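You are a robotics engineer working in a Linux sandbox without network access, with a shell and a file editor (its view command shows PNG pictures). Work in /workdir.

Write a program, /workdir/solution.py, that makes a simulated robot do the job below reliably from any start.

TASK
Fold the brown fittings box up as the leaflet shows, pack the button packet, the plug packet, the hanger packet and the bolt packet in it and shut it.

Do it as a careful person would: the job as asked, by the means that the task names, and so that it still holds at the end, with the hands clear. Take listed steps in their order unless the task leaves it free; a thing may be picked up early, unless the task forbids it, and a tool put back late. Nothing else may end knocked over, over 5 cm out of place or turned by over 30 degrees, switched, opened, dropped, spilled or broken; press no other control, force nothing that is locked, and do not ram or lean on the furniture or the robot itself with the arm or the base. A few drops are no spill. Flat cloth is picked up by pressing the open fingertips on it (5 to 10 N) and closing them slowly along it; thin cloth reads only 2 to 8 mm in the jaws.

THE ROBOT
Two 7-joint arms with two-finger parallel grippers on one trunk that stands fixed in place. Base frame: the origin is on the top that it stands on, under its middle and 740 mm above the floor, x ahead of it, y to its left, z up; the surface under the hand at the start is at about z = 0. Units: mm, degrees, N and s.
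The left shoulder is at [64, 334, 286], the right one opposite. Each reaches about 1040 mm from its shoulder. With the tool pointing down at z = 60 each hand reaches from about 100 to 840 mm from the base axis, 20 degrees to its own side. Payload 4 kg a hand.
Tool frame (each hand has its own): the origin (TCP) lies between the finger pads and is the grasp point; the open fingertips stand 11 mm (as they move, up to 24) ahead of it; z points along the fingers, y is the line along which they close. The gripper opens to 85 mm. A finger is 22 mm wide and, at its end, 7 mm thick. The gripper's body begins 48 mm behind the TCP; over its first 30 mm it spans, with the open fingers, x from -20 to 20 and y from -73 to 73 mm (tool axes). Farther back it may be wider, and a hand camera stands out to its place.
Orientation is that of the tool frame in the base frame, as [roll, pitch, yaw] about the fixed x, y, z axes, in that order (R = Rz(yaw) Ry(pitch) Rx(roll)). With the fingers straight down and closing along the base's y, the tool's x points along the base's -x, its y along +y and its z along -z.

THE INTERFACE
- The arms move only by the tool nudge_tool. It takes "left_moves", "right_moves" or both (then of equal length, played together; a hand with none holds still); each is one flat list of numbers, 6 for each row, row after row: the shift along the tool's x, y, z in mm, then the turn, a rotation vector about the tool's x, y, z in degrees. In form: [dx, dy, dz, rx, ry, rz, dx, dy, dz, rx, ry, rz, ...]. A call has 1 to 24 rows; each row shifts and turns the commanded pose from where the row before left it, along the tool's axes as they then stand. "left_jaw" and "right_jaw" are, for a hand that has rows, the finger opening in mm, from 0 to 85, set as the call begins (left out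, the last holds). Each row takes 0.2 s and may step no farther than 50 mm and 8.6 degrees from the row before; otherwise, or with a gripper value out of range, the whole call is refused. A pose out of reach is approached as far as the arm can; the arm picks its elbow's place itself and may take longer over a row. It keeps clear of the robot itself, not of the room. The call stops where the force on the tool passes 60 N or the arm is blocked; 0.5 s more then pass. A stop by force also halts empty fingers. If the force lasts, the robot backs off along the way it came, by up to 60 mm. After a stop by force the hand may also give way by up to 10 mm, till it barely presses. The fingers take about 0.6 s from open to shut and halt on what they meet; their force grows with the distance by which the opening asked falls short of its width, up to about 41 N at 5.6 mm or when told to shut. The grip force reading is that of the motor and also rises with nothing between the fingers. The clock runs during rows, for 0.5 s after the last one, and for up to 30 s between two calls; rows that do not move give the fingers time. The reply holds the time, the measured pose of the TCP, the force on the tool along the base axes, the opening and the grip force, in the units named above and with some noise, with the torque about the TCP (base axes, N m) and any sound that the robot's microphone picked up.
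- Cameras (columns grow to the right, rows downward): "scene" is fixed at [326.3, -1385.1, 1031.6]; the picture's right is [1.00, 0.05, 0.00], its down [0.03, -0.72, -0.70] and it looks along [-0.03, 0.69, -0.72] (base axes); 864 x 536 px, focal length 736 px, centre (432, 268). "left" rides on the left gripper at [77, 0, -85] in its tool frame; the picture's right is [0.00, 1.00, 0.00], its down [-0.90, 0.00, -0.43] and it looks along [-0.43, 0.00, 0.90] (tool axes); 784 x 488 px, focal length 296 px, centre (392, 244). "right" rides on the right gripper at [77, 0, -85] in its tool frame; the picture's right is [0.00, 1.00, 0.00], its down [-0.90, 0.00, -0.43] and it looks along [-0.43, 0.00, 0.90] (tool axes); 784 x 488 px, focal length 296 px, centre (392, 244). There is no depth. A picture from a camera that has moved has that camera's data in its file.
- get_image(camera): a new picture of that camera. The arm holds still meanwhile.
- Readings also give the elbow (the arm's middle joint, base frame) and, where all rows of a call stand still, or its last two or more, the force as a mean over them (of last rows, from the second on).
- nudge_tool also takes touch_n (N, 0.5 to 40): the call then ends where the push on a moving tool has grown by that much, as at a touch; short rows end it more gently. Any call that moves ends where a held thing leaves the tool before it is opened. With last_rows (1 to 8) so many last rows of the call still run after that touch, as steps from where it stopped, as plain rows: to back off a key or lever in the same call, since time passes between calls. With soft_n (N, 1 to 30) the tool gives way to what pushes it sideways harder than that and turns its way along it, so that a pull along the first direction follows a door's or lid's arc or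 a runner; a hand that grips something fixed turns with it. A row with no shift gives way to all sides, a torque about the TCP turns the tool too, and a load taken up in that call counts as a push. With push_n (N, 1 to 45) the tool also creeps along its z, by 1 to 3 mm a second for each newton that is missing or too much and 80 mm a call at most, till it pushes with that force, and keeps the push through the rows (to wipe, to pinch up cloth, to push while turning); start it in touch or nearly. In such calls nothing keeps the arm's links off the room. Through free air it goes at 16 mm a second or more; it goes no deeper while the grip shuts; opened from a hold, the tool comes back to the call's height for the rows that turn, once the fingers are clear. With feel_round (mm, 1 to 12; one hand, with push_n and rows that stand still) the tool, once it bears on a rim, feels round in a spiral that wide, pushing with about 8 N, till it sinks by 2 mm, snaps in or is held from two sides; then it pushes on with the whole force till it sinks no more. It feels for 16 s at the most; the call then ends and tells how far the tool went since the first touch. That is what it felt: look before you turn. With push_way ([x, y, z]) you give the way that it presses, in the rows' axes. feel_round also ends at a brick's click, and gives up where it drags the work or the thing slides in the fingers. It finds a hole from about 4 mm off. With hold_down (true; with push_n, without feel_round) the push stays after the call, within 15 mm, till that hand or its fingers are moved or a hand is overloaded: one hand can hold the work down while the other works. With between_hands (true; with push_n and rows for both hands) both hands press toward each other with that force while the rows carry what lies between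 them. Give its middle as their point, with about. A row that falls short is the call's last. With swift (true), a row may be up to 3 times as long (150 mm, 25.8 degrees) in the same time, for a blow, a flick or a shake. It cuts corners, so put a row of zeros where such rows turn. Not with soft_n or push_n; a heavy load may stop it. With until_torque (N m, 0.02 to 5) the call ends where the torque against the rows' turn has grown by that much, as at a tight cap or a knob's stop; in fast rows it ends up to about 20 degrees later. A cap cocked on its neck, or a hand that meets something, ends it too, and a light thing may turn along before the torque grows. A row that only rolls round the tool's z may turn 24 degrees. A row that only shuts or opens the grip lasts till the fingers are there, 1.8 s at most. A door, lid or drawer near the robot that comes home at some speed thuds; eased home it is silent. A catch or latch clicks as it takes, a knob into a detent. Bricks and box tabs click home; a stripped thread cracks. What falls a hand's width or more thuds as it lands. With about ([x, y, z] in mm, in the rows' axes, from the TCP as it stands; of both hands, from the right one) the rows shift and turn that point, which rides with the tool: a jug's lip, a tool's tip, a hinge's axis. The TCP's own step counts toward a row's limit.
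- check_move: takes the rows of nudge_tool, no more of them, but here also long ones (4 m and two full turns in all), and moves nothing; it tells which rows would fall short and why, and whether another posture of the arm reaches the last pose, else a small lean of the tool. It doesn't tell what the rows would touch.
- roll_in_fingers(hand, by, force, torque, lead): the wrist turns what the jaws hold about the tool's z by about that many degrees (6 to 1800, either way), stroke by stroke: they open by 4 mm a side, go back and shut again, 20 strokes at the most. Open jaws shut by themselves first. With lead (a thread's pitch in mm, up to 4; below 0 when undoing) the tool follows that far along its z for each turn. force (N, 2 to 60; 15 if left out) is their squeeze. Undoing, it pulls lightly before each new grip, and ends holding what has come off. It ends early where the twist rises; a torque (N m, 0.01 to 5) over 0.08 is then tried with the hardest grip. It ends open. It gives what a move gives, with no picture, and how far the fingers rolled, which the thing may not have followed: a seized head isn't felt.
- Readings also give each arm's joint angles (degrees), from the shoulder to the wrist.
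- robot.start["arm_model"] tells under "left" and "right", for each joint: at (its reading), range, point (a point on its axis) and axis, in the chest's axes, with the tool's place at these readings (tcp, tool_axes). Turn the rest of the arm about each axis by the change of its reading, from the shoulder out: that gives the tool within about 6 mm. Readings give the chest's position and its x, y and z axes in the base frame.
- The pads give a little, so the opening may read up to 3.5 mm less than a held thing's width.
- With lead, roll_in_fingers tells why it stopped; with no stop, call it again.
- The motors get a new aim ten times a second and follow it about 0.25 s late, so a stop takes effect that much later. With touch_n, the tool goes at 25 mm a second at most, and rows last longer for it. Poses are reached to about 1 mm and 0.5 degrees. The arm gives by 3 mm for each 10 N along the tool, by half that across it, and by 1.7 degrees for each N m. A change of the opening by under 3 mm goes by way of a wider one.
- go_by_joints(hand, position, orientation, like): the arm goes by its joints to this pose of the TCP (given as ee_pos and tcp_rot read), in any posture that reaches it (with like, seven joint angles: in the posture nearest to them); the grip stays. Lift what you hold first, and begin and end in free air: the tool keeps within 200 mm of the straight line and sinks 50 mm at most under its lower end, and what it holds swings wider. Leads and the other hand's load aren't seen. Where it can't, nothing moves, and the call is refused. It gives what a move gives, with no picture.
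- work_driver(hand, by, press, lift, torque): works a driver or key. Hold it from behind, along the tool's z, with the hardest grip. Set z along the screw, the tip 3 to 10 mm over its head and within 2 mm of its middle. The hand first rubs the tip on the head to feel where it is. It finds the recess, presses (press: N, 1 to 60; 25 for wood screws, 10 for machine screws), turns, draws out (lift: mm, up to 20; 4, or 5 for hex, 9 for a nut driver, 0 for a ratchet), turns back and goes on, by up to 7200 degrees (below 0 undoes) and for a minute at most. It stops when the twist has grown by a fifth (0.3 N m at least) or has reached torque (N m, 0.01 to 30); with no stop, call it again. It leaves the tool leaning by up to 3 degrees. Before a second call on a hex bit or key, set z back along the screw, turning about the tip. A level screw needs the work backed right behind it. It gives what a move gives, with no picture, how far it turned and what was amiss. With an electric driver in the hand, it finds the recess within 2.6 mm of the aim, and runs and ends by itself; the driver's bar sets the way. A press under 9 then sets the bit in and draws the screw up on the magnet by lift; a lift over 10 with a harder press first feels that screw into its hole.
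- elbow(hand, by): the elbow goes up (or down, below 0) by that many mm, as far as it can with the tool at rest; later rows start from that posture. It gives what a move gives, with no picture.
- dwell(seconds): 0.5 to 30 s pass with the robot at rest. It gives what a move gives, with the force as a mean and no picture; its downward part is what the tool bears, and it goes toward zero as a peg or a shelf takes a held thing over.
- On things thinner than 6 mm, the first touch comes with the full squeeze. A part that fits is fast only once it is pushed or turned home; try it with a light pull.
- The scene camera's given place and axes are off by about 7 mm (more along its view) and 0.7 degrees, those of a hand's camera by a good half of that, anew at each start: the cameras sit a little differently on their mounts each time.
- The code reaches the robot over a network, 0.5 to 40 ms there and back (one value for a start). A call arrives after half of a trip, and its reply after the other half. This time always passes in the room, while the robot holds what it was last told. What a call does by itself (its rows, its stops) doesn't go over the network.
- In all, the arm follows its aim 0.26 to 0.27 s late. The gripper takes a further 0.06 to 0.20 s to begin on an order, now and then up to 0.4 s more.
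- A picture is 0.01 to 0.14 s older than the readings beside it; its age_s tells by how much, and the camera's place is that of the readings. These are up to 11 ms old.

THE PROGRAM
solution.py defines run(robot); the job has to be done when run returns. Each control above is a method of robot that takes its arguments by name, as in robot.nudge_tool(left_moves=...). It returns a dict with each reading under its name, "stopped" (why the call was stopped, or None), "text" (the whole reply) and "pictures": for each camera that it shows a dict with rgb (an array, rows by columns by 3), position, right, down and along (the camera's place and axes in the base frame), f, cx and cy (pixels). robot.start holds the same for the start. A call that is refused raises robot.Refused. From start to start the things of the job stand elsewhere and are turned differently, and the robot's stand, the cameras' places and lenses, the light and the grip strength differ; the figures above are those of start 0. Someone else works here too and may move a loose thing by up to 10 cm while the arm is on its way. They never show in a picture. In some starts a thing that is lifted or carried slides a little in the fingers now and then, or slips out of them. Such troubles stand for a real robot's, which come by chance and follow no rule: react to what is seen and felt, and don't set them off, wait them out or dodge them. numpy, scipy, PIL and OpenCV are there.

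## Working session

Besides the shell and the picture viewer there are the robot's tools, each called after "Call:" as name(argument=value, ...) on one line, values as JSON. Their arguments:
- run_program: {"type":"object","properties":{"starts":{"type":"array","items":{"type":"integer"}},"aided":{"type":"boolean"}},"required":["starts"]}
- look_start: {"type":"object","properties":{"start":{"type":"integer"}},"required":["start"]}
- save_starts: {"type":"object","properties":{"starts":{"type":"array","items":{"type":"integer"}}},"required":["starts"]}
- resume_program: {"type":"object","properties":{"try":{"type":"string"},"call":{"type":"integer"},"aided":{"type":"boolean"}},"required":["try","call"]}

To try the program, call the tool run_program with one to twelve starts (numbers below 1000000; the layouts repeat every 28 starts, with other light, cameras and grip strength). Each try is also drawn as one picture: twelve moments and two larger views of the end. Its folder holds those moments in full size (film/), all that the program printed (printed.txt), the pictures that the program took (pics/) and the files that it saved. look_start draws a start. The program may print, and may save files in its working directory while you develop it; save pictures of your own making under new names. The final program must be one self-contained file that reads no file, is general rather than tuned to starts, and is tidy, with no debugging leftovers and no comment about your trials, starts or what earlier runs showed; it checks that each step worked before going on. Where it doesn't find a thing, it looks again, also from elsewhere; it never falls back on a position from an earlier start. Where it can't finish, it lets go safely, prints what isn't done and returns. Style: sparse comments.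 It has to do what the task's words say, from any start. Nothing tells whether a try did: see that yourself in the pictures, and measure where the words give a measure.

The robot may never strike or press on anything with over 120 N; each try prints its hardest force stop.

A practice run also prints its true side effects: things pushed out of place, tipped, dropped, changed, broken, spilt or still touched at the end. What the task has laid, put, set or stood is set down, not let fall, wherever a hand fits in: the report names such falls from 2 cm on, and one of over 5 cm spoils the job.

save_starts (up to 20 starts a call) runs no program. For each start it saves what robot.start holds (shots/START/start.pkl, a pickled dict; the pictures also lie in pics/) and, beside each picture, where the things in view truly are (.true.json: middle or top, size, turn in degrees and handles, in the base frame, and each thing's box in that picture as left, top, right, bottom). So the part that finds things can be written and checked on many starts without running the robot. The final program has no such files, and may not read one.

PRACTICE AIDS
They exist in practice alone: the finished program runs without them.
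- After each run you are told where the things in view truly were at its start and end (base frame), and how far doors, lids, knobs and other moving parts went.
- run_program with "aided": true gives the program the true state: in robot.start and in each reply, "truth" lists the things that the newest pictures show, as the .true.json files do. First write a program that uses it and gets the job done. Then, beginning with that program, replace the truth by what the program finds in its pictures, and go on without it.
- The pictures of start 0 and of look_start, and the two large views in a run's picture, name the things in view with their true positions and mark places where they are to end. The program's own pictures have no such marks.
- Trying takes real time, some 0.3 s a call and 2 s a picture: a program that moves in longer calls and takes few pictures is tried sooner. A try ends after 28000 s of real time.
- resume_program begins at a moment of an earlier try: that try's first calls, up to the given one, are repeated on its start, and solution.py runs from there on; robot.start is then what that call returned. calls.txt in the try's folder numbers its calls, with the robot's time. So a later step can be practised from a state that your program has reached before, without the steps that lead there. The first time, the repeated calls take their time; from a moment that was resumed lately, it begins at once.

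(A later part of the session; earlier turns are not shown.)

Call:
run_program(starts=[112,113,114,115,116,117,118,119,120,121,122,123])

```text
start 112: the program ran to its end; ended at 1305 s after 679 calls; force stops 0; side effects: none; picture: runs/070_start112/film.png
truly, at the start (base frame, mm): brown fittings box middle [217.0, -437.0, 2.0], turned 53.0 degrees; button packet middle [585.0, -492.0, 10.0], turned 41.0 degrees; brown fittings box inside top [215.0, -436.0, 3.0], turned 53.0 degrees; plug packet middle [488.0, -420.0, 9.0], turned 123.0 degrees; hanger packet middle [540.0, -742.0, 9.0], turned 122.0 degrees; bolt packet middle [510.0, -569.0, 9.0], turned 84.0 degrees; brown fittings box inner wall middle [351.0, -537.0, 2.0], turned to -0.0 degrees (shut 90.0, open 0.0); box leaflet middle [493.0, -165.0, 133.0], turned -45.0 degrees; brown fittings box wall top middle [327.0, -519.0, 2.0], turned to -0.0 degrees (shut 90.0, open 0.0); brown fittings box front wall middle [303.0, -501.0, 2.0], turned to -0.0 degrees (shut 90.0, open 0.0); brown fittings box right front ear middle [370.0, -410.0, 2.0], turned to -0.0 degrees (shut 90.0, open 0.0); brown fittings box left front ear middle [235.0, -592.0, 2.0], turned to -0.0 degrees (shut 90.0, open 0.0); brown fittings box right side middle [284.0, -346.0, 2.0], turned to -0.0 degrees (shut 90.0, open 0.0); brown fittings box left side middle [149.0, -527.0, 2.0], turned to -0.0 degrees (shut 90.0, open 0.0)
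truly, at the end (base frame, mm): brown fittings box middle [394.0, -412.0, 2.0], turned -178.0 degrees; button packet middle [433.0, -451.0, 13.0], turned 6.0 degrees; plug packet middle [354.0, -450.0, 12.0], turned -177.0 degrees; hanger packet middle [429.0, -387.0, 12.0], turned 2.0 degrees; bolt packet middle [354.0, -389.0, 12.0], turned 2.0 degrees; brown fittings box lid middle [394.0, -419.0, 54.0], turned to 92.6 degrees (shut 90.0, open 0.0); brown fittings box wall top middle [390.0, -333.0, 55.0], turned to 85.2 degrees (shut 90.0, open 0.0); brown fittings box front wall middle [390.0, -330.0, 28.0], turned to 89.5 degrees (shut 90.0, open 0.0); brown fittings box lid flap middle [391.0, -342.0, 32.0], turned to 87.1 degrees (shut 90.0, open 0.0); brown fittings box inner wall middle [390.0, -337.0, 29.0], turned to 94.0 degrees (shut 90.0, open 0.0); brown fittings box right front ear middle [333.0, -336.0, 28.0], turned to 89.6 degrees (shut 90.0, open 0.0); brown fittings box right lid wing middle [313.0, -419.0, 34.0], turned to 91.9 degrees (shut 90.0, open 0.0); brown fittings box back wall middle [397.0, -494.0, 28.0], turned to 87.6 degrees (shut 90.0, open 0.0); brown fittings box right back ear middle [340.0, -493.0, 28.0], turned to 89.5 degrees (shut 90.0, open 0.0); box leaflet middle [493.0, -165.0, 133.0], turned -45.0 degrees; brown fittings box right side middle [307.0, -415.0, 28.0], turned to 89.4 degrees (shut 90.0, open 0.0)
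truly, parts that move: brown fittings box inner wall turns from 90 (shut) to 0 (open) degrees: -0 at the start, -0.2 to 110.7 on the way, 94 at the end; brown fittings box wall top turns from 90 (shut) to 0 (open) degrees: -0 at the start, -0.1 to 97.7 on the way, 85.2 at the end; brown fittings box front wall turns from 90 (shut) to 0 (open) degrees: -0 at the start, -0 to 90.7 on the way, 89.5 at the end; brown fittings box right front ear turns from 90 (shut) to 0 (open) degrees: -0 at the start, -0 to 130.7 on the way, 89.6 at the end; brown fittings box left front ear turns from 90 (shut) to 0 (open) degrees: -0 at the start, -0 to 134.8 on the way, 89.6 at the end; brown fittings box right side turns from 90 (shut) to 0 (open) degrees: -0 at the start, -0 to 134.1 on the way, 89.4 at the end; brown fittings box left side turns from 90 (shut) to 0 (open) degrees: -0 at the start, -0 to 132.3 on the way, 89.8 at the end; brown fittings box right back ear turns from 90 (shut) to 0 (open) degrees: 0 at the start, -0.1 to 152 on the way, 89.5 at the end
Trying again: the box isn't where it was

start 113: the program ran to its end; ended at 1254 s after 653 calls; force stops 0; side effects: none; picture: runs/070_start113/film.png
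truly, at the start (base frame, mm): brown fittings box middle [261.0, -428.0, 2.0], turned 51.0 degrees; button packet middle [563.0, -404.0, 10.0], turned 124.0 degrees; brown fittings box inside top [260.0, -427.0, 3.0], turned 51.0 degrees; plug packet middle [559.0, -575.0, 9.0], turned -81.0 degrees; hanger packet middle [557.0, -719.0, 9.0], turned -14.0 degrees; bolt packet middle [378.0, -666.0, 9.0], turned 11.0 degrees; brown fittings box inner wall middle [391.0, -534.0, 2.0], turned to -0.0 degrees (shut 90.0, open 0.0); brown fittings box right front ear middle [416.0, -409.0, 2.0], turned to -0.0 degrees (shut 90.0, open 0.0); brown fittings box wall top middle [368.0, -516.0, 2.0], turned to -0.0 degrees (shut 90.0, open 0.0); brown fittings box front wall middle [345.0, -497.0, 2.0], turned to -0.0 degrees (shut 90.0, open 0.0); box leaflet middle [355.0, -84.0, 133.0], turned -41.0 degrees; brown fittings box right side middle [333.0, -341.0, 2.0], turned to -0.0 degrees (shut 90.0, open 0.0); brown fittings box left front ear middle [273.0, -584.0, 2.0], turned to -0.0 degrees (shut 90.0, open 0.0); brown fittings box left side middle [189.0, -516.0, 2.0], turned to -0.0 degrees (shut 90.0, open 0.0); brown fittings box right back ear middle [249.0, -273.0, 2.0], turned to 0.0 degrees (shut 90.0, open 0.0); brown fittings box back wall middle [177.0, -360.0, 2.0], turned to -0.0 degrees (shut 90.0, open 0.0)
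truly, at the end (base frame, mm): brown fittings box middle [399.0, -388.0, 2.0], turned -179.0 degrees; button packet middle [438.0, -427.0, 13.0], turned 2.0 degrees; brown fittings box inside top [399.0, -390.0, 3.0], turned -179.0 degrees; plug packet middle [364.0, -426.0, 12.0], turned -177.0 degrees; hanger packet middle [436.0, -364.0, 12.0], turned -179.0 degrees; bolt packet middle [362.0, -364.0, 12.0], turned 1.0 degrees; brown fittings box lid middle [399.0, -395.0, 55.0], turned to 92.0 degrees (shut 90.0, open 0.0); brown fittings box wall top middle [398.0, -310.0, 55.0], turned to 85.7 degrees (shut 90.0, open 0.0); brown fittings box front wall middle [398.0, -306.0, 28.0], turned to 89.5 degrees (shut 90.0, open 0.0); brown fittings box lid flap middle [398.0, -318.0, 34.0], turned to 87.7 degrees (shut 90.0, open 0.0); brown fittings box inner wall middle [398.0, -313.0, 29.0], turned to 93.5 degrees (shut 90.0, open 0.0); brown fittings box right front ear middle [341.0, -310.0, 28.0], turned to 89.6 degrees (shut 90.0, open 0.0); brown fittings box back wall middle [400.0, -471.0, 28.0], turned to 87.6 degrees (shut 90.0, open 0.0); brown fittings box right lid wing middle [317.0, -393.0, 35.0], turned to 90.0 degrees (shut 90.0, open 0.0); brown fittings box left lid wing middle [481.0, -391.0, 35.0], turned to 90.8 degrees (shut 90.0, open 0.0); brown fittings box right back ear middle [342.0, -467.0, 28.0], turned to 89.5 degrees (shut 90.0, open 0.0)
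truly, parts that move: brown fittings box inner wall turns from 90 (shut) to 0 (open) degrees: -0 at the start, -0 to 109.9 on the way, 93.5 at the end; brown fittings box right front ear turns from 90 (shut) to 0 (open) degrees: -0 at the start, -1.9 to 132.8 on the way, 89.6 at the end; brown fittings box wall top turns from 90 (shut) to 0 (open) degrees: -0 at the start, -0.1 to 98.1 on the way, 85.7 at the end; brown fittings box front wall turns from 90 (shut) to 0 (open) degrees: -0 at the start, -0 to 90.7 on the way, 89.5 at the end; brown fittings box right side turns from 90 (shut) to 0 (open) degrees: -0 at the start, -0 to 135.3 on the way, 89.5 at the end; brown fittings box left front ear turns from 90 (shut) to 0 (open) degrees: -0 at the start, -0.1 to 131.6 on the way, 89.6 at the end; brown fittings box left side turns from 90 (shut) to 0 (open) degrees: -0 at the start, -0 to 132.8 on the way, 89.6 at the end; brown fittings box right back ear turns from 90 (shut) to 0 (open) degrees: 0 at the start, -1.9 to 151.3 on the way, 89.5 at the end

start 114: the program ran to its end; ended at 1250 s after 642 calls; force stops 0; side effects: none; picture: runs/070_start114/film.png
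truly, at the start (base frame, mm): brown fittings box middle [236.0, -152.0, 2.0], turned 152.0 degrees; button packet middle [270.0, 302.0, 10.0], turned -57.0 degrees; brown fittings box inside top [235.0, -154.0, 3.0], turned 152.0 degrees; plug packet middle [281.0, 190.0, 9.0], turned 1.0 degrees; hanger packet middle [172.0, 316.0, 9.0], turned -15.0 degrees; bolt packet middle [109.0, 144.0, 9.0], turned 80.0 degrees; brown fittings box inner wall middle [316.0, -5.0, 2.0], turned to -0.0 degrees (shut 90.0, open 0.0); brown fittings box wall top middle [302.0, -31.0, 2.0], turned to -0.0 degrees (shut 90.0, open 0.0); brown fittings box left front ear middle [387.0, -111.0, 2.0], turned to -0.0 degrees (shut 90.0, open 0.0); brown fittings box front wall middle [288.0, -57.0, 2.0], turned to -0.0 degrees (shut 90.0, open 0.0); brown fittings box left side middle [336.0, -206.0, 2.0], turned to -0.0 degrees (shut 90.0, open 0.0); brown fittings box right front ear middle [188.0, -4.0, 2.0], turned to -0.0 degrees (shut 90.0, open 0.0); brown fittings box left back ear middle [284.0, -301.0, 2.0], turned to 0.0 degrees (shut 90.0, open 0.0); brown fittings box back wall middle [185.0, -247.0, 2.0], turned to -0.0 degrees (shut 90.0, open 0.0)
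truly, at the end (base frame, mm): brown fittings box middle [254.0, 110.0, 2.0], turned -179.0 degrees; button packet middle [288.0, 72.0, 13.0], turned 0.0 degrees; plug packet middle [217.0, 73.0, 12.0], turned 1.0 degrees; hanger packet middle [287.0, 133.0, 12.0], turned 1.0 degrees; bolt packet middle [212.0, 133.0, 12.0], turned 0.0 degrees; brown fittings box wall top middle [252.0, 188.0, 55.0], turned to 84.4 degrees (shut 90.0, open 0.0); brown fittings box lid middle [254.0, 103.0, 54.0], turned to 92.6 degrees (shut 90.0, open 0.0); brown fittings box front wall middle [252.0, 192.0, 28.0], turned to 89.5 degrees (shut 90.0, open 0.0); brown fittings box inner wall middle [253.0, 185.0, 29.0], turned to 94.8 degrees (shut 90.0, open 0.0); brown fittings box lid flap middle [253.0, 180.0, 32.0], turned to 87.2 degrees (shut 90.0, open 0.0); brown fittings box left front ear middle [310.0, 189.0, 28.0], turned to 89.6 degrees (shut 90.0, open 0.0); brown fittings box left lid wing middle [336.0, 107.0, 34.0], turned to 90.3 degrees (shut 90.0, open 0.0); brown fittings box back wall middle [255.0, 27.0, 28.0], turned to 87.6 degrees (shut 90.0, open 0.0); brown fittings box left side middle [340.0, 111.0, 28.0], turned to 89.3 degrees (shut 90.0, open 0.0); brown fittings box left back ear middle [312.0, 32.0, 28.0], turned to 89.6 degrees (shut 90.0, open 0.0); brown fittings box right side middle [167.0, 109.0, 28.0], turned to 89.3 degrees (shut 90.0, open 0.0)
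truly, parts that move: brown fittings box inner wall turns from 90 (shut) to 0 (open) degrees: -0 at the start, -0 to 110.5 on the way, 94.8 at the end; brown fittings box wall top turns from 90 (shut) to 0 (open) degrees: -0 at the start, -0.1 to 96.9 on the way, 84.4 at the end; brown fittings box left front ear turns from 90 (shut) to 0 (open) degrees: -0 at the start, -0.3 to 136 on the way, 89.6 at the end; brown fittings box front wall turns from 90 (shut) to 0 (open) degrees: -0 at the start, -0 to 91.1 on the way, 89.5 at the end; brown fittings box left side turns from 90 (shut) to 0 (open) degrees: -0 at the start, -0 to 134.3 on the way, 89.3 at the end; brown fittings box right front ear turns from 90 (shut) to 0 (open) degrees: -0 at the start, -1.1 to 130.6 on the way, 89.6 at the end; brown fittings box left back ear turns from 90 (shut) to 0 (open) degrees: 0 at the start, -0.3 to 149.4 on the way, 89.6 at the end; brown fittings box back wall turns from 90 (shut) to 0 (open) degrees: -0 at the start, -0.2 to 90.5 on the way, 87.6 at the end

start 115: the program ran to its end; ended at 1282 s after 678 calls; force stops 0; side effects: none; picture: runs/070_start115/film.png
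truly, at the start (base frame, mm): brown fittings box middle [154.0, -134.0, 2.0], turned -175.0 degrees; button packet middle [244.0, 314.0, 10.0], turned -127.0 degrees; brown fittings box inside top [154.0, -136.0, 3.0], turned -175.0 degrees; plug packet middle [23.0, 110.0, 9.0], turned 16.0 degrees; hanger packet middle [185.0, 173.0, 9.0], turned -147.0 degrees; bolt packet middle [80.0, 187.0, 9.0], turned -4.0 degrees; brown fittings box left front ear middle [258.0, -17.0, 2.0], turned to -0.0 degrees (shut 90.0, open 0.0); brown fittings box left side middle [267.0, -125.0, 2.0], turned to -0.0 degrees (shut 90.0, open 0.0); brown fittings box front wall middle [145.0, -26.0, 2.0], turned to -0.0 degrees (shut 90.0, open 0.0); brown fittings box wall top middle [143.0, 4.0, 2.0], turned to -0.0 degrees (shut 90.0, open 0.0); brown fittings box left back ear middle [276.0, -232.0, 2.0], turned to 0.0 degrees (shut 90.0, open 0.0); brown fittings box inner wall middle [140.0, 33.0, 2.0], turned to -0.0 degrees (shut 90.0, open 0.0); brown fittings box back wall middle [163.0, -242.0, 2.0], turned to -0.0 degrees (shut 90.0, open 0.0)
truly, at the end (base frame, mm): brown fittings box middle [272.0, 67.0, 2.0], turned 175.0 degrees; button packet middle [307.0, 28.0, 13.0], turned -5.0 degrees; plug packet middle [232.0, 34.0, 12.0], turned 174.0 degrees; brown fittings box lid middle [272.0, 60.0, 54.0], turned to 92.8 degrees (shut 90.0, open 0.0); brown fittings box wall top middle [280.0, 145.0, 55.0], turned to 86.7 degrees (shut 90.0, open 0.0); brown fittings box front wall middle [280.0, 148.0, 28.0], turned to 89.5 degrees (shut 90.0, open 0.0); brown fittings box inner wall middle [279.0, 141.0, 29.0], turned to 92.5 degrees (shut 90.0, open 0.0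); brown fittings box lid flap middle [279.0, 137.0, 31.0], turned to 86.9 degrees (shut 90.0, open 0.0); brown fittings box left front ear middle [337.0, 140.0, 28.0], turned to 89.6 degrees (shut 90.0, open 0.0); brown fittings box left lid wing middle [354.0, 55.0, 33.0], turned to 89.7 degrees (shut 90.0, open 0.0); brown fittings box back wall middle [265.0, -16.0, 28.0], turned to 87.6 degrees (shut 90.0, open 0.0); brown fittings box left side middle [359.0, 59.0, 28.0], turned to 89.4 degrees (shut 90.0, open 0.0); brown fittings box left back ear middle [322.0, -17.0, 28.0], turned to 89.6 degrees (shut 90.0, open 0.0); brown fittings box right side middle [186.0, 75.0, 28.0], turned to 89.9 degrees (shut 90.0, open 0.0); brown fittings box right back ear middle [208.0, -6.0, 28.0], turned to 89.5 degrees (shut 90.0, open 0.0)
truly, parts that move: brown fittings box left front ear turns from 90 (shut) to 0 (open) degrees: -0 at the start, -0 to 133 on the way, 89.6 at the end; brown fittings box left side turns from 90 (shut) to 0 (open) degrees: -0 at the start, -0 to 131.8 on the way, 89.4 at the end; brown fittings box front wall turns from 90 (shut) to 0 (open) degrees: -0 at the start, -0 to 90.8 on the way, 89.5 at the end; brown fittings box wall top turns from 90 (shut) to 0 (open) degrees: -0 at the start, -0.1 to 97 on the way, 86.7 at the end; brown fittings box left back ear turns from 90 (shut) to 0 (open) degrees: 0 at the start, 0 to 149.1 on the way, 89.6 at the end; brown fittings box inner wall turns from 90 (shut) to 0 (open) degrees: -0 at the start, -0.2 to 109.1 on the way, 92.5 at the end; brown fittings box back wall turns from 90 (shut) to 0 (open) degrees: -0 at the start, -0.2 to 90.5 on the way, 87.6 at the end; brown fittings box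 right front ear turns from 90 (shut) to 0 (open) degrees: -0 at the start, -1.1 to 131.7 on the way, 89.6 at the end
Trying again: the box isn't where it was
Trying again: the plug packet isn't between the fingers

start 116: the program ran to its end; ended at 1464 s after 739 calls; force stops 0; side effects: none; picture: runs/070_start116/film.png
truly, at the start (base frame, mm): brown fittings box middle [182.0, -139.0, 2.0], turned -150.0 degrees; button packet middle [53.0, 126.0, 10.0], turned -151.0 degrees; brown fittings box inside top [183.0, -140.0, 3.0], turned -150.0 degrees; plug packet middle [149.0, 244.0, 9.0], turned 112.0 degrees; hanger packet middle [291.0, 228.0, 9.0], turned -129.0 degrees; bolt packet middle [192.0, 109.0, 9.0], turned 97.0 degrees; brown fittings box left back ear middle [334.0, -174.0, 2.0], turned to 0.0 degrees (shut 90.0, open 0.0); brown fittings box left side middle [280.0, -81.0, 2.0], turned to -0.0 degrees (shut 90.0, open 0.0); brown fittings box left front ear middle [225.0, 11.0, 2.0], turned to -0.0 degrees (shut 90.0, open 0.0); brown fittings box left lid wing middle [380.0, -272.0, 2.0], turned to 0.0 degrees (shut 90.0, open 0.0); brown fittings box back wall middle [237.0, -232.0, 2.0], turned to -0.0 degrees (shut 90.0, open 0.0); brown fittings box lid middle [290.0, -321.0, 2.0], turned to -0.0 degrees (shut 90.0, open 0.0); brown fittings box front wall middle [128.0, -45.0, 2.0], turned to -0.0 degrees (shut 90.0, open 0.0); brown fittings box wall top middle [112.0, -20.0, 2.0], turned to -0.0 degrees (shut 90.0, open 0.0); brown fittings box inner wall middle [97.0, 6.0, 2.0], turned to -0.0 degrees (shut 90.0, open 0.0)
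truly, at the end (base frame, mm): brown fittings box middle [265.0, 42.0, 2.0], turned -179.0 degrees; button packet middle [303.0, 1.0, 13.0], turned 1.0 degrees; brown fittings box inside top [265.0, 40.0, 3.0], turned -179.0 degrees; plug packet middle [227.0, 9.0, 12.0], turned 2.0 degrees; hanger packet middle [299.0, 66.0, 12.0], turned 1.0 degrees; bolt packet middle [227.0, 67.0, 12.0], turned 1.0 degrees; brown fittings box lid middle [266.0, 34.0, 56.0], turned to 91.5 degrees (shut 90.0, open 0.0); brown fittings box wall top middle [264.0, 120.0, 55.0], turned to 84.7 degrees (shut 90.0, open 0.0); brown fittings box front wall middle [264.0, 124.0, 28.0], turned to 89.5 degrees (shut 90.0, open 0.0); brown fittings box lid flap middle [264.0, 112.0, 35.0], turned to 88.1 degrees (shut 90.0, open 0.0); brown fittings box inner wall middle [264.0, 116.0, 29.0], turned to 94.5 degrees (shut 90.0, open 0.0); brown fittings box left front ear middle [322.0, 121.0, 28.0], turned to 89.6 degrees (shut 90.0, open 0.0); brown fittings box left lid wing middle [347.0, 39.0, 35.0], turned to 90.0 degrees (shut 90.0, open 0.0); brown fittings box back wall middle [267.0, -41.0, 28.0], turned to 87.6 degrees (shut 90.0, open 0.0); brown fittings box right lid wing middle [184.0, 37.0, 35.0], turned to 92.0 degrees (shut 90.0, open 0.0); brown fittings box left back ear middle [324.0, -36.0, 28.0], turned to 89.6 degrees (shut 90.0, open 0.0)
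truly, parts that move: brown fittings box left back ear turns from 90 (shut) to 0 (open) degrees: 0 at the start, 0 to 152.5 on the way, 89.6 at the end; brown fittings box left side turns from 90 (shut) to 0 (open) degrees: -0 at the start, -0 to 133.1 on the way, 89.2 at the end; brown fittings box left front ear turns from 90 (shut) to 0 (open) degrees: -0 at the start, -0 to 132.8 on the way, 89.6 at the end; brown fittings box left lid wing turns from 90 (shut) to 0 (open) degrees: 0 at the start, 0 to 161.4 on the way, 90 at the end; brown fittings box back wall turns from 90 (shut) to 0 (open) degrees: -0 at the start, -0.4 to 90.5 on the way, 87.6 at the end; brown fittings box lid turns from 90 (shut) to 0 (open) degrees: -0 at the start, -13.4 to 91.5 on the way, 91.5 at the end; brown fittings box front wall turns from 90 (shut) to 0 (open) degrees: -0 at the start, -0 to 91.1 on the way, 89.5 at the end; brown fittings box wall top turns from 90 (shut) to 0 (open) degrees: -0 at the start, -0 to 97.6 on the way, 84.7 at the end
Trying again: stopped (right hand): the held thing left the tool; the commanded pose is now the measured one
Trying again: stopped (right hand): the held thing left the tool; the commanded pose is now the measured one

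start 117: the program ran to its end; ended at 1401 s after 719 calls; force stops 0; side effects: none; picture: runs/070_start117/film.png
truly, at the start (base frame, mm): brown fittings box middle [260.0, -448.0, 2.0], turned 32.0 degrees; button packet middle [477.0, -369.0, 10.0], turned -180.0 degrees; brown fittings box inside top [259.0, -446.0, 3.0], turned 32.0 degrees; plug packet middle [547.0, -682.0, 9.0], turned 39.0 degrees; hanger packet middle [539.0, -538.0, 9.0], turned -112.0 degrees; bolt packet middle [389.0, -676.0, 9.0], turned 107.0 degrees; box leaflet middle [511.0, -147.0, 133.0], turned -49.0 degrees; brown fittings box inner wall middle [349.0, -590.0, 2.0], turned to -0.0 degrees (shut 90.0, open 0.0); brown fittings box wall top middle [333.0, -565.0, 2.0], turned to -0.0 degrees (shut 90.0, open 0.0); brown fittings box front wall middle [318.0, -540.0, 2.0], turned to -0.0 degrees (shut 90.0, open 0.0); brown fittings box right front ear middle [413.0, -479.0, 2.0], turned to -0.0 degrees (shut 90.0, open 0.0); brown fittings box left front ear middle [221.0, -599.0, 2.0], turned to -0.0 degrees (shut 90.0, open 0.0); brown fittings box right side middle [356.0, -388.0, 2.0], turned to -0.0 degrees (shut 90.0, open 0.0); brown fittings box left side middle [164.0, -508.0, 2.0], turned to -0.0 degrees (shut 90.0, open 0.0); brown fittings box right lid wing middle [234.0, -211.0, 2.0], turned to 0.0 degrees (shut 90.0, open 0.0); brown fittings box right back ear middle [300.0, -297.0, 2.0], turned to 0.0 degrees (shut 90.0, open 0.0)
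truly, at the end (base frame, mm): brown fittings box middle [400.0, -381.0, 2.0], turned 172.0 degrees; button packet middle [432.0, -422.0, 13.0], turned -7.0 degrees; brown fittings box inside top [400.0, -383.0, 3.0], turned 172.0 degrees; plug packet middle [359.0, -412.0, 12.0], turned -7.0 degrees; hanger packet middle [439.0, -361.0, 12.0], turned 172.0 degrees; bolt packet middle [366.0, -351.0, 12.0], turned -8.0 degrees; brown fittings box lid middle [399.0, -388.0, 55.0], turned to 92.3 degrees (shut 90.0, open 0.0); brown fittings box wall top middle [412.0, -304.0, 55.0], turned to 84.8 degrees (shut 90.0, open 0.0); brown fittings box front wall middle [412.0, -300.0, 28.0], turned to 89.5 degrees (shut 90.0, open 0.0); brown fittings box lid flap middle [411.0, -312.0, 33.0], turned to 87.5 degrees (shut 90.0, open 0.0); brown fittings box inner wall middle [411.0, -307.0, 29.0], turned to 94.4 degrees (shut 90.0, open 0.0); box leaflet middle [511.0, -147.0, 133.0], turned -49.0 degrees; brown fittings box right front ear middle [355.0, -296.0, 28.0], turned to 89.6 degrees (shut 90.0, open 0.0); brown fittings box back wall middle [389.0, -463.0, 28.0], turned to 87.6 degrees (shut 90.0, open 0.0); brown fittings box right lid wing middle [320.0, -373.0, 34.0], turned to 92.4 degrees (shut 90.0, open 0.0); brown fittings box left lid wing middle [481.0, -397.0, 34.0], turned to 90.1 degrees (shut 90.0, open 0.0)
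truly, parts that move: brown fittings box inner wall turns from 90 (shut) to 0 (open) degrees: -0 at the start, -0 to 110.3 on the way, 94.4 at the end; brown fittings box wall top turns from 90 (shut) to 0 (open) degrees: -0 at the start, -0.1 to 98 on the way, 84.8 at the end; brown fittings box front wall turns from 90 (shut) to 0 (open) degrees: -0 at the start, -0 to 90.8 on the way, 89.5 at the end; brown fittings box right front ear turns from 90 (shut) to 0 (open) degrees: -0 at the start, -0 to 133.6 on the way, 89.6 at the end; brown fittings box left front ear turns from 90 (shut) to 0 (open) degrees: -0 at the start, -0.6 to 133.3 on the way, 89.6 at the end; brown fittings box right side turns from 90 (shut) to 0 (open) degrees: -0 at the start, -0 to 132.1 on the way, 89.3 at the end; brown fittings box left side turns from 90 (shut) to 0 (open) degrees: -0 at the start, -0 to 134.5 on the way, 89.8 at the end; brown fittings box right lid wing turns from 90 (shut) to 0 (open) degrees: 0 at the start, 0 to 158.6 on the way, 92.4 at the end
Trying again: the box isn't where it was
Trying again: the box wasn't found
Trying again: the card's edge slipped off the finger

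start 118: the program ran to its end; ended at 1346 s after 695 calls; force stops 0; side effects: none; picture: runs/070_start118/film.png
truly, at the start (base frame, mm): brown fittings box middle [241.0, -414.0, 2.0], turned 30.0 degrees; button packet middle [479.0, -565.0, 10.0], turned -176.0 degrees; brown fittings box inside top [240.0, -412.0, 3.0], turned 30.0 degrees; plug packet middle [566.0, -431.0, 9.0], turned -162.0 degrees; hanger packet middle [441.0, -640.0, 9.0], turned 129.0 degrees; bolt packet middle [576.0, -637.0, 9.0], turned 71.0 degrees; box leaflet middle [492.0, -94.0, 133.0], turned -58.0 degrees; brown fittings box inner wall middle [324.0, -559.0, 2.0], turned to -0.0 degrees (shut 90.0, open 0.0); brown fittings box wall top middle [310.0, -534.0, 2.0], turned to -0.0 degrees (shut 90.0, open 0.0); brown fittings box right front ear middle [392.0, -450.0, 2.0], turned to -0.0 degrees (shut 90.0, open 0.0); brown fittings box front wall middle [295.0, -508.0, 2.0], turned to -0.0 degrees (shut 90.0, open 0.0); brown fittings box right lid wing middle [222.0, -177.0, 2.0], turned to 0.0 degrees (shut 90.0, open 0.0); brown fittings box left front ear middle [197.0, -564.0, 2.0], turned to -0.0 degrees (shut 90.0, open 0.0); brown fittings box right back ear middle [285.0, -264.0, 2.0], turned to 0.0 degrees (shut 90.0, open 0.0); brown fittings box right side middle [339.0, -357.0, 2.0], turned to -0.0 degrees (shut 90.0, open 0.0); brown fittings box lid flap middle [85.0, -146.0, 2.0], turned to 0.0 degrees (shut 90.0, open 0.0)
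truly, at the end (base frame, mm): brown fittings box middle [398.0, -404.0, 2.0], turned -170.0 degrees; button packet middle [443.0, -435.0, 13.0], turned -169.0 degrees; plug packet middle [366.0, -447.0, 12.0], turned 10.0 degrees; hanger packet middle [430.0, -374.0, 12.0], turned 10.0 degrees; bolt packet middle [355.0, -387.0, 12.0], turned -170.0 degrees; brown fittings box lid middle [399.0, -411.0, 55.0], turned to 92.3 degrees (shut 90.0, open 0.0); brown fittings box wall top middle [384.0, -327.0, 55.0], turned to 83.9 degrees (shut 90.0, open 0.0); brown fittings box front wall middle [384.0, -324.0, 28.0], turned to 89.5 degrees (shut 90.0, open 0.0); brown fittings box lid flap middle [386.0, -335.0, 33.0], turned to 87.4 degrees (shut 90.0, open 0.0); brown fittings box inner wall middle [385.0, -331.0, 29.0], turned to 95.2 degrees (shut 90.0, open 0.0); brown fittings box right front ear middle [328.0, -337.0, 28.0], turned to 89.6 degrees (shut 90.0, open 0.0); brown fittings box right lid wing middle [318.0, -422.0, 34.0], turned to 89.7 degrees (shut 90.0, open 0.0); brown fittings box back wall middle [412.0, -486.0, 28.0], turned to 87.6 degrees (shut 90.0, open 0.0); brown fittings box left lid wing middle [479.0, -394.0, 34.0], turned to 92.0 degrees (shut 90.0, open 0.0); brown fittings box right side middle [313.0, -419.0, 28.0], turned to 89.9 degrees (shut 90.0, open 0.0); brown fittings box left side middle [483.0, -389.0, 28.0], turned to 89.3 degrees (shut 90.0, open 0.0)
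truly, parts that move: brown fittings box inner wall turns from 90 (shut) to 0 (open) degrees: -0 at the start, -0 to 109.8 on the way, 95.2 at the end; brown fittings box wall top turns from 90 (shut) to 0 (open) degrees: -0 at the start, -0 to 97.8 on the way, 83.9 at the end; brown fittings box right front ear turns from 90 (shut) to 0 (open) degrees: -0 at the start, -0.2 to 133 on the way, 89.6 at the end; brown fittings box front wall turns from 90 (shut) to 0 (open) degrees: -0 at the start, -0 to 91.1 on the way, 89.5 at the end; brown fittings box right lid wing turns from 90 (shut) to 0 (open) degrees: 0 at the start, 0 to 158.5 on the way, 89.7 at the end; brown fittings box left front ear turns from 90 (shut) to 0 (open) degrees: -0 at the start, -0.2 to 135 on the way, 89.6 at the end; brown fittings box right back ear turns from 90 (shut) to 0 (open) degrees: 0 at the start, -0.4 to 150.8 on the way, 89.5 at the end; brown fittings box right side turns from 90 (shut) to 0 (open) degrees: -0 at the start, -0 to 133.5 on the way, 89.9 at the end
Trying again: the bolt packet slipped
Trying again: stopped in row 6 (right hand): the held thing left the tool; the commanded pose is now the measured one

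start 119: the program ran to its end; ended at 1220 s after 636 calls; force stops 0; side effects: none; picture: runs/070_start119/film.png
truly, at the start (base frame, mm): brown fittings box middle [237.0, -405.0, 2.0], turned 70.0 degrees; button packet middle [484.0, -587.0, 10.0], turned -177.0 degrees; brown fittings box inside top [236.0, -404.0, 3.0], turned 70.0 degrees; plug packet middle [651.0, -557.0, 9.0], turned 131.0 degrees; hanger packet middle [533.0, -411.0, 9.0], turned -35.0 degrees; bolt packet middle [385.0, -651.0, 9.0], turned 27.0 degrees; box leaflet middle [574.0, -183.0, 133.0], turned -57.0 degrees; brown fittings box left front ear middle [299.0, -548.0, 2.0], turned to -0.0 degrees (shut 90.0, open 0.0); brown fittings box inner wall middle [395.0, -463.0, 2.0], turned to -0.0 degrees (shut 90.0, open 0.0); brown fittings box wall top middle [367.0, -453.0, 2.0], turned to -0.0 degrees (shut 90.0, open 0.0); brown fittings box front wall middle [339.0, -443.0, 2.0], turned to -0.0 degrees (shut 90.0, open 0.0); brown fittings box left side middle [198.0, -511.0, 2.0], turned to 0.0 degrees (shut 90.0, open 0.0); brown fittings box right front ear middle [378.0, -336.0, 2.0], turned to -0.0 degrees (shut 90.0, open 0.0)
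truly, at the end (base frame, mm): brown fittings box middle [232.0, 14.0, 2.0], turned 178.0 degrees; button packet middle [260.0, -24.0, 13.0], turned -3.0 degrees; brown fittings box inside top [232.0, 12.0, 3.0], turned 178.0 degrees; plug packet middle [192.0, -21.0, 12.0], turned -1.0 degrees; hanger packet middle [266.0, 37.0, 12.0], turned 178.0 degrees; bolt packet middle [193.0, 40.0, 12.0], turned -2.0 degrees; brown fittings box wall top middle [235.0, 92.0, 55.0], turned to 86.2 degrees (shut 90.0, open 0.0); brown fittings box lid middle [232.0, 7.0, 54.0], turned to 92.5 degrees (shut 90.0, open 0.0); brown fittings box front wall middle [235.0, 96.0, 28.0], turned to 89.5 degrees (shut 90.0, open 0.0); brown fittings box lid flap middle [234.0, 84.0, 32.0], turned to 87.2 degrees (shut 90.0, open 0.0); brown fittings box inner wall middle [234.0, 88.0, 29.0], turned to 93.0 degrees (shut 90.0, open 0.0); brown fittings box left front ear middle [292.0, 91.0, 28.0], turned to 89.6 degrees (shut 90.0, open 0.0); brown fittings box left lid wing middle [314.0, 8.0, 34.0], turned to 90.5 degrees (shut 90.0, open 0.0); brown fittings box back wall middle [230.0, -69.0, 28.0], turned to 87.6 degrees (shut 90.0, open 0.0); brown fittings box right lid wing middle [151.0, 12.0, 34.0], turned to 93.3 degrees (shut 90.0, open 0.0); brown fittings box left back ear middle [287.0, -66.0, 28.0], turned to 89.6 degrees (shut 90.0, open 0.0)
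truly, parts that move: brown fittings box left front ear turns from 90 (shut) to 0 (open) degrees: -0 at the start, -1.1 to 135.5 on the way, 89.6 at the end; brown fittings box inner wall turns from 90 (shut) to 0 (open) degrees: -0 at the start, -0 to 109.5 on the way, 93 at the end; brown fittings box wall top turns from 90 (shut) to 0 (open) degrees: -0 at the start, -0.1 to 97.4 on the way, 86.2 at the end; brown fittings box front wall turns from 90 (shut) to 0 (open) degrees: -0 at the start, -0 to 90.7 on the way, 89.5 at the end; brown fittings box left side turns from 90 (shut) to 0 (open) degrees: 0 at the start, 0 to 134.8 on the way, 89.3 at the end; brown fittings box right front ear turns from 90 (shut) to 0 (open) degrees: -0 at the start, -0.9 to 134 on the way, 89.6 at the end; brown fittings box right side turns from 90 (shut) to 0 (open) degrees: -0 at the start, -0 to 134.7 on the way, 89.4 at the end; brown fittings box left back ear turns from 90 (shut) to 0 (open) degrees: 0 at the start, -1.1 to 149.1 on the way, 89.6 at the end
Trying again: stopped (right hand): the held thing left the tool; the commanded pose is now the measured one
Trying again: the plug packet slipped

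start 120: the program ran to its end; ended at 1256 s after 651 calls; force stops 0; side effects: none; picture: runs/070_start120/film.png
truly, at the start (base frame, mm): brown fittings box middle [227.0, -448.0, 2.0], turned 38.0 degrees; button packet middle [595.0, -680.0, 10.0], turned 43.0 degrees; brown fittings box inside top [226.0, -447.0, 3.0], turned 38.0 degrees; plug packet middle [449.0, -488.0, 9.0], turned -113.0 degrees; hanger packet middle [531.0, -553.0, 9.0], turned -124.0 degrees; bolt packet middle [419.0, -649.0, 9.0], turned 162.0 degrees; box leaflet middle [392.0, -58.0, 133.0], turned -32.0 degrees; brown fittings box right front ear middle [382.0, -463.0, 2.0], turned to -0.0 degrees (shut 90.0, open 0.0); brown fittings box right side middle [316.0, -378.0, 2.0], turned to -0.0 degrees (shut 90.0, open 0.0); brown fittings box front wall middle [294.0, -533.0, 2.0], turned to -0.0 degrees (shut 90.0, open 0.0); brown fittings box wall top middle [312.0, -557.0, 2.0], turned to -0.0 degrees (shut 90.0, open 0.0); brown fittings box inner wall middle [330.0, -580.0, 2.0], turned to -0.0 degrees (shut 90.0, open 0.0); brown fittings box right back ear middle [250.0, -294.0, 2.0], turned to 0.0 degrees (shut 90.0, open 0.0); brown fittings box left front ear middle [204.0, -602.0, 2.0], turned to -0.0 degrees (shut 90.0, open 0.0); brown fittings box back wall middle [160.0, -362.0, 2.0], turned to -0.0 degrees (shut 90.0, open 0.0); brown fittings box left side middle [138.0, -517.0, 2.0], turned to -0.0 degrees (shut 90.0, open 0.0)
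truly, at the end (base frame, mm): brown fittings box middle [405.0, -337.0, 2.0], turned 178.0 degrees; button packet middle [441.0, -378.0, 13.0], turned -1.0 degrees; brown fittings box inside top [404.0, -339.0, 3.0], turned 178.0 degrees; plug packet middle [367.0, -370.0, 12.0], turned 177.0 degrees; hanger packet middle [442.0, -315.0, 12.0], turned 177.0 degrees; bolt packet middle [366.0, -311.0, 12.0], turned -2.0 degrees; brown fittings box lid middle [404.0, -344.0, 54.0], turned to 92.6 degrees (shut 90.0, open 0.0); brown fittings box wall top middle [408.0, -258.0, 55.0], turned to 84.8 degrees (shut 90.0, open 0.0); brown fittings box front wall middle [408.0, -255.0, 28.0], turned to 89.5 degrees (shut 90.0, open 0.0); brown fittings box lid flap middle [407.0, -267.0, 32.0], turned to 87.1 degrees (shut 90.0, open 0.0); brown fittings box inner wall middle [408.0, -262.0, 29.0], turned to 94.4 degrees (shut 90.0, open 0.0); brown fittings box right front ear middle [350.0, -256.0, 28.0], turned to 89.6 degrees (shut 90.0, open 0.0); box leaflet middle [392.0, -58.0, 133.0], turned -32.0 degrees; brown fittings box back wall middle [401.0, -419.0, 28.0], turned to 87.6 degrees (shut 90.0, open 0.0); brown fittings box left lid wing middle [486.0, -344.0, 34.0], turned to 91.9 degrees (shut 90.0, open 0.0); brown fittings box right lid wing middle [322.0, -337.0, 34.0], turned to 89.5 degrees (shut 90.0, open 0.0)
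truly, parts that move: brown fittings box right front ear turns from 90 (shut) to 0 (open) degrees: -0 at the start, -1.9 to 131.2 on the way, 89.6 at the end; brown fittings box right side turns from 90 (shut) to 0 (open) degrees: -0 at the start, -0 to 135.3 on the way, 89.3 at the end; brown fittings box front wall turns from 90 (shut) to 0 (open) degrees: -0 at the start, -0 to 90.6 on the way, 89.5 at the end; brown fittings box wall top turns from 90 (shut) to 0 (open) degrees: -0 at the start, -0.1 to 97.8 on the way, 84.8 at the end; brown fittings box inner wall turns from 90 (shut) to 0 (open) degrees: -0 at the start, -0 to 109.7 on the way, 94.4 at the end; brown fittings box right back ear turns from 90 (shut) to 0 (open) degrees: 0 at the start, -1.9 to 150 on the way, 89.4 at the end; brown fittings box left front ear turns from 90 (shut) to 0 (open) degrees: -0 at the start, -0.7 to 134.8 on the way, 89.6 at the end; brown fittings box back wall turns from 90 (shut) to 0 (open) degrees: -0 at the start, -0.6 to 90.5 on the way, 87.6 at the end
Trying again: stopped in row 6 (right hand): the held thing left the tool; the commanded pose is now the measured one

start 121: the program ran to its end; ended at 1417 s after 680 calls; force stops 0; side effects: none; picture: runs/070_start121/film.png
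truly, at the start (base frame, mm): brown fittings box middle [48.0, 144.0, 2.0], turned -3.0 degrees; button packet middle [114.0, -142.0, 10.0], turned 100.0 degrees; brown fittings box inside top [48.0, 146.0, 3.0], turned -3.0 degrees; plug packet middle [234.0, -38.0, 9.0], turned -117.0 degrees; hanger packet middle [204.0, -164.0, 9.0], turned -81.0 degrees; bolt packet middle [21.0, -161.0, 9.0], turned -28.0 degrees; box leaflet middle [401.0, 238.0, 133.0], turned -85.0 degrees; brown fittings box right side middle [161.0, 138.0, 2.0], turned to -0.0 degrees (shut 90.0, open 0.0); brown fittings box right front ear middle [155.0, 31.0, 2.0], turned to -0.0 degrees (shut 90.0, open 0.0)
truly, at the end (base frame, mm): brown fittings box middle [202.0, -49.0, 2.0], turned -143.0 degrees; button packet middle [252.0, -58.0, 13.0], turned -145.0 degrees; brown fittings box inside top [203.0, -51.0, 3.0], turned -143.0 degrees; plug packet middle [191.0, -98.0, 12.0], turned 37.0 degrees; hanger packet middle [217.0, -8.0, 12.0], turned 37.0 degrees; bolt packet middle [152.0, -54.0, 12.0], turned 37.0 degrees; brown fittings box lid middle [207.0, -55.0, 54.0], turned to 92.8 degrees (shut 90.0, open 0.0); brown fittings box wall top middle [155.0, 14.0, 55.0], turned to 85.9 degrees (shut 90.0, open 0.0); brown fittings box front wall middle [153.0, 16.0, 28.0], turned to 89.5 degrees (shut 90.0, open 0.0); brown fittings box inner wall middle [158.0, 11.0, 29.0], turned to 93.3 degrees (shut 90.0, open 0.0); brown fittings box lid flap middle [160.0, 7.0, 31.0], turned to 87.0 degrees (shut 90.0, open 0.0); brown fittings box right front ear middle [109.0, -21.0, 28.0], turned to 89.6 degrees (shut 90.0, open 0.0); brown fittings box back wall middle [252.0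, -116.0, 28.0], turned to 87.6 degrees (shut 90.0, open 0.0); brown fittings box right lid wing middle [140.0, -101.0, 33.0], turned to 92.7 degrees (shut 90.0, open 0.0); brown fittings box left lid wing middle [270.0, -3.0, 33.0], turned to 89.9 degrees (shut 90.0, open 0.0); brown fittings box right back ear middle [203.0, -147.0, 28.0], turned to 89.5 degrees (shut 90.0, open 0.0)
truly, parts that move: brown fittings box right side turns from 90 (shut) to 0 (open) degrees: -0 at the start, -0 to 134.2 on the way, 89.4 at the end; brown fittings box right front ear turns from 90 (shut) to 0 (open) degrees: -0 at the start, -0.1 to 131.7 on the way, 89.6 at the end; brown fittings box inner wall turns from 90 (shut) to 0 (open) degrees: -0 at the start, -0 to 107.7 on the way, 93.3 at the end; brown fittings box wall top turns from 90 (shut) to 0 (open) degrees: -0 at the start, -0 to 98.2 on the way, 85.9 at the end; brown fittings box front wall turns from 90 (shut) to 0 (open) degrees: -0 at the start, -0 to 91.1 on the way, 89.5 at the end; brown fittings box left front ear turns from 90 (shut) to 0 (open) degrees: -0 at the start, -0 to 130.9 on the way, 89.6 at the end; brown fittings box left side turns from 90 (shut) to 0 (open) degrees: -0 at the start, -0 to 133.8 on the way, 89.4 at the end; brown fittings box right back ear turns from 90 (shut) to 0 (open) degrees: 0 at the start, -0.2 to 153.5 on the way, 89.5 at the end

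start 122: the program ran to its end; ended at 1366 s after 697 calls; force stops 0; side effects: none; picture: runs/070_start122/film.png
truly, at the start (base frame, mm): brown fittings box middle [221.0, -134.0, 2.0], turned -159.0 degrees; button packet middle [178.0, 293.0, 10.0], turned 111.0 degrees; brown fittings box inside top [221.0, -136.0, 3.0], turned -159.0 degrees; plug packet middle [128.0, 113.0, 9.0], turned -112.0 degrees; hanger packet middle [248.0, 146.0, 9.0], turned 22.0 degrees; bolt packet middle [14.0, 116.0, 9.0], turned -116.0 degrees; brown fittings box left side middle [326.0, -93.0, 2.0], turned to 0.0 degrees (shut 90.0, open 0.0); brown fittings box left back ear middle [365.0, -193.0, 2.0], turned to 0.0 degrees (shut 90.0, open 0.0); brown fittings box left front ear middle [286.0, 7.0, 2.0], turned to -0.0 degrees (shut 90.0, open 0.0); brown fittings box left lid wing middle [395.0, -296.0, 2.0], turned to 0.0 degrees (shut 90.0, open 0.0); brown fittings box back wall middle [260.0, -235.0, 2.0], turned to -0.0 degrees (shut 90.0, open 0.0); brown fittings box front wall middle [181.0, -33.0, 2.0], turned to -0.0 degrees (shut 90.0, open 0.0); brown fittings box wall top middle [170.0, -5.0, 2.0], turned to -0.0 degrees (shut 90.0, open 0.0); brown fittings box inner wall middle [159.0, 22.0, 2.0], turned to -0.0 degrees (shut 90.0, open 0.0); brown fittings box lid middle [298.0, -331.0, 2.0], turned to -0.0 degrees (shut 90.0, open 0.0); brown fittings box right side middle [115.0, -175.0, 2.0], turned to -0.0 degrees (shut 90.0, open 0.0)
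truly, at the end (base frame, mm): brown fittings box middle [239.0, 150.0, 2.0], turned -178.0 degrees; button packet middle [274.0, 112.0, 13.0], turned 179.0 degrees; plug packet middle [206.0, 115.0, 12.0], turned -179.0 degrees; hanger packet middle [274.0, 174.0, 12.0], turned -178.0 degrees; brown fittings box lid middle [240.0, 143.0, 54.0], turned to 92.4 degrees (shut 90.0, open 0.0); brown fittings box wall top middle [237.0, 229.0, 55.0], turned to 87.7 degrees (shut 90.0, open 0.0); brown fittings box front wall middle [237.0, 232.0, 28.0], turned to 89.5 degrees (shut 90.0, open 0.0); brown fittings box lid flap middle [237.0, 220.0, 32.0], turned to 87.3 degrees (shut 90.0, open 0.0); brown fittings box inner wall middle [237.0, 225.0, 29.0], turned to 91.5 degrees (shut 90.0, open 0.0); brown fittings box left front ear middle [295.0, 230.0, 28.0], turned to 89.6 degrees (shut 90.0, open 0.0); brown fittings box left lid wing middle [322.0, 149.0, 34.0], turned to 89.5 degrees (shut 90.0, open 0.0); brown fittings box back wall middle [242.0, 67.0, 28.0], turned to 87.6 degrees (shut 90.0, open 0.0); brown fittings box left side middle [326.0, 152.0, 28.0], turned to 89.3 degrees (shut 90.0, open 0.0); brown fittings box left back ear middle [299.0, 73.0, 28.0], turned to 89.5 degrees (shut 90.0, open 0.0); brown fittings box right side middle [153.0, 148.0, 28.0], turned to 90.0 degrees (shut 90.0, open 0.0); brown fittings box right back ear middle [184.0, 70.0, 28.0], turned to 89.5 degrees (shut 90.0, open 0.0)
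truly, parts that move: brown fittings box left side turns from 90 (shut) to 0 (open) degrees: 0 at the start, 0 to 134.2 on the way, 89.3 at the end; brown fittings box left back ear turns from 90 (shut) to 0 (open) degrees: 0 at the start, -0.1 to 147.4 on the way, 89.5 at the end; brown fittings box left front ear turns from 90 (shut) to 0 (open) degrees: -0 at the start, -0.1 to 136.6 on the way, 89.6 at the end; brown fittings box left lid wing turns from 90 (shut) to 0 (open) degrees: 0 at the start, 0 to 156.8 on the way, 89.5 at the end; brown fittings box back wall turns from 90 (shut) to 0 (open) degrees: -0 at the start, -0.5 to 90.5 on the way, 87.6 at the end; brown fittings box front wall turns from 90 (shut) to 0 (open) degrees: -0 at the start, -0 to 91.2 on the way, 89.5 at the end; brown fittings box wall top turns from 90 (shut) to 0 (open) degrees: -0 at the start, -0 to 97.2 on the way, 87.7 at the end; brown fittings box inner wall turns from 90 (shut) to 0 (open) degrees: -0 at the start, -0 to 99.6 on the way, 91.5 at the end
Trying again: the plug packet isn't between the fingers
Trying again: stopped (right hand): the held thing left the tool; the commanded pose is now the measured one

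start 123: the program ran to its end; ended at 1286 s after 630 calls; force stops 0; side effects: none; picture: runs/070_start123/film.png
truly, at the start (base frame, mm): brown fittings box middle [304.0, -366.0, 2.0], turned 30.0 degrees; button packet middle [448.0, -570.0, 10.0], turned 35.0 degrees; brown fittings box inside top [303.0, -365.0, 3.0], turned 30.0 degrees; plug packet middle [539.0, -445.0, 9.0], turned -71.0 degrees; hanger packet middle [609.0, -669.0, 9.0], turned -121.0 degrees; bolt packet middle [489.0, -632.0, 9.0], turned -109.0 degrees; box leaflet middle [421.0, -62.0, 133.0], turned -53.0 degrees; brown fittings box front wall middle [358.0, -460.0, 2.0], turned to -0.0 degrees (shut 90.0, open 0.0); brown fittings box wall top middle [373.0, -486.0, 2.0], turned to -0.0 degrees (shut 90.0, open 0.0); brown fittings box inner wall middle [388.0, -511.0, 2.0], turned to -0.0 degrees (shut 90.0, open 0.0); brown fittings box right front ear middle [455.0, -402.0, 2.0], turned to -0.0 degrees (shut 90.0, open 0.0); brown fittings box left front ear middle [260.0, -516.0, 2.0], turned to -0.0 degrees (shut 90.0, open 0.0); brown fittings box right side middle [401.0, -309.0, 2.0], turned to -0.0 degrees (shut 90.0, open 0.0); brown fittings box right lid wing middle [284.0, -129.0, 2.0], turned to 0.0 degrees (shut 90.0, open 0.0); brown fittings box left side middle [206.0, -423.0, 2.0], turned to -0.0 degrees (shut 90.0, open 0.0); brown fittings box right back ear middle [347.0, -217.0, 2.0], turned to 0.0 degrees (shut 90.0, open 0.0)
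truly, at the end (base frame, mm): brown fittings box middle [405.0, -376.0, 2.0], turned 170.0 degrees; button packet middle [435.0, -419.0, 13.0], turned -8.0 degrees; brown fittings box inside top [405.0, -378.0, 3.0], turned 170.0 degrees; plug packet middle [361.0, -407.0, 12.0], turned 171.0 degrees; hanger packet middle [444.0, -358.0, 12.0], turned 171.0 degrees; bolt packet middle [370.0, -345.0, 12.0], turned 171.0 degrees; brown fittings box lid middle [404.0, -383.0, 54.0], turned to 92.4 degrees (shut 90.0, open 0.0); brown fittings box wall top middle [418.0, -299.0, 55.0], turned to 85.6 degrees (shut 90.0, open 0.0); brown fittings box front wall middle [418.0, -295.0, 28.0], turned to 89.5 degrees (shut 90.0, open 0.0); brown fittings box lid flap middle [417.0, -307.0, 32.0], turned to 87.3 degrees (shut 90.0, open 0.0); brown fittings box inner wall middle [417.0, -302.0, 29.0], turned to 93.6 degrees (shut 90.0, open 0.0); brown fittings box right front ear middle [361.0, -289.0, 28.0], turned to 89.6 degrees (shut 90.0, open 0.0); brown fittings box back wall middle [391.0, -458.0, 28.0], turned to 87.6 degrees (shut 90.0, open 0.0); brown fittings box left lid wing middle [485.0, -394.0, 34.0], turned to 89.9 degrees (shut 90.0, open 0.0); brown fittings box right lid wing middle [324.0, -366.0, 34.0], turned to 91.1 degrees (shut 90.0, open 0.0); brown fittings box left back ear middle [448.0, -463.0, 28.0], turned to 89.5 degrees (shut 90.0, open 0.0)
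truly, parts that move: brown fittings box front wall turns from 90 (shut) to 0 (open) degrees: -0 at the start, -0 to 90.6 on the way, 89.5 at the end; brown fittings box wall top turns from 90 (shut) to 0 (open) degrees: -0 at the start, -0.1 to 97.5 on the way, 85.6 at the end; brown fittings box inner wall turns from 90 (shut) to 0 (open) degrees: -0 at the start, -0 to 109.3 on the way, 93.6 at the end; brown fittings box right front ear turns from 90 (shut) to 0 (open) degrees: -0 at the start, -0.3 to 131.5 on the way, 89.6 at the end; brown fittings box left front ear turns from 90 (shut) to 0 (open) degrees: -0 at the start, -1.8 to 132.9 on the way, 89.6 at the end; brown fittings box right side turns from 90 (shut) to 0 (open) degrees: -0 at the start, -0 to 134.3 on the way, 89.3 at the end; brown fittings box right lid wing turns from 90 (shut) to 0 (open) degrees: 0 at the start, 0 to 156.4 on the way, 91.1 at the end; brown fittings box left side turns from 90 (shut) to 0 (open) degrees: -0 at the start, -0 to 135.2 on the way, 89.6 at the end
```

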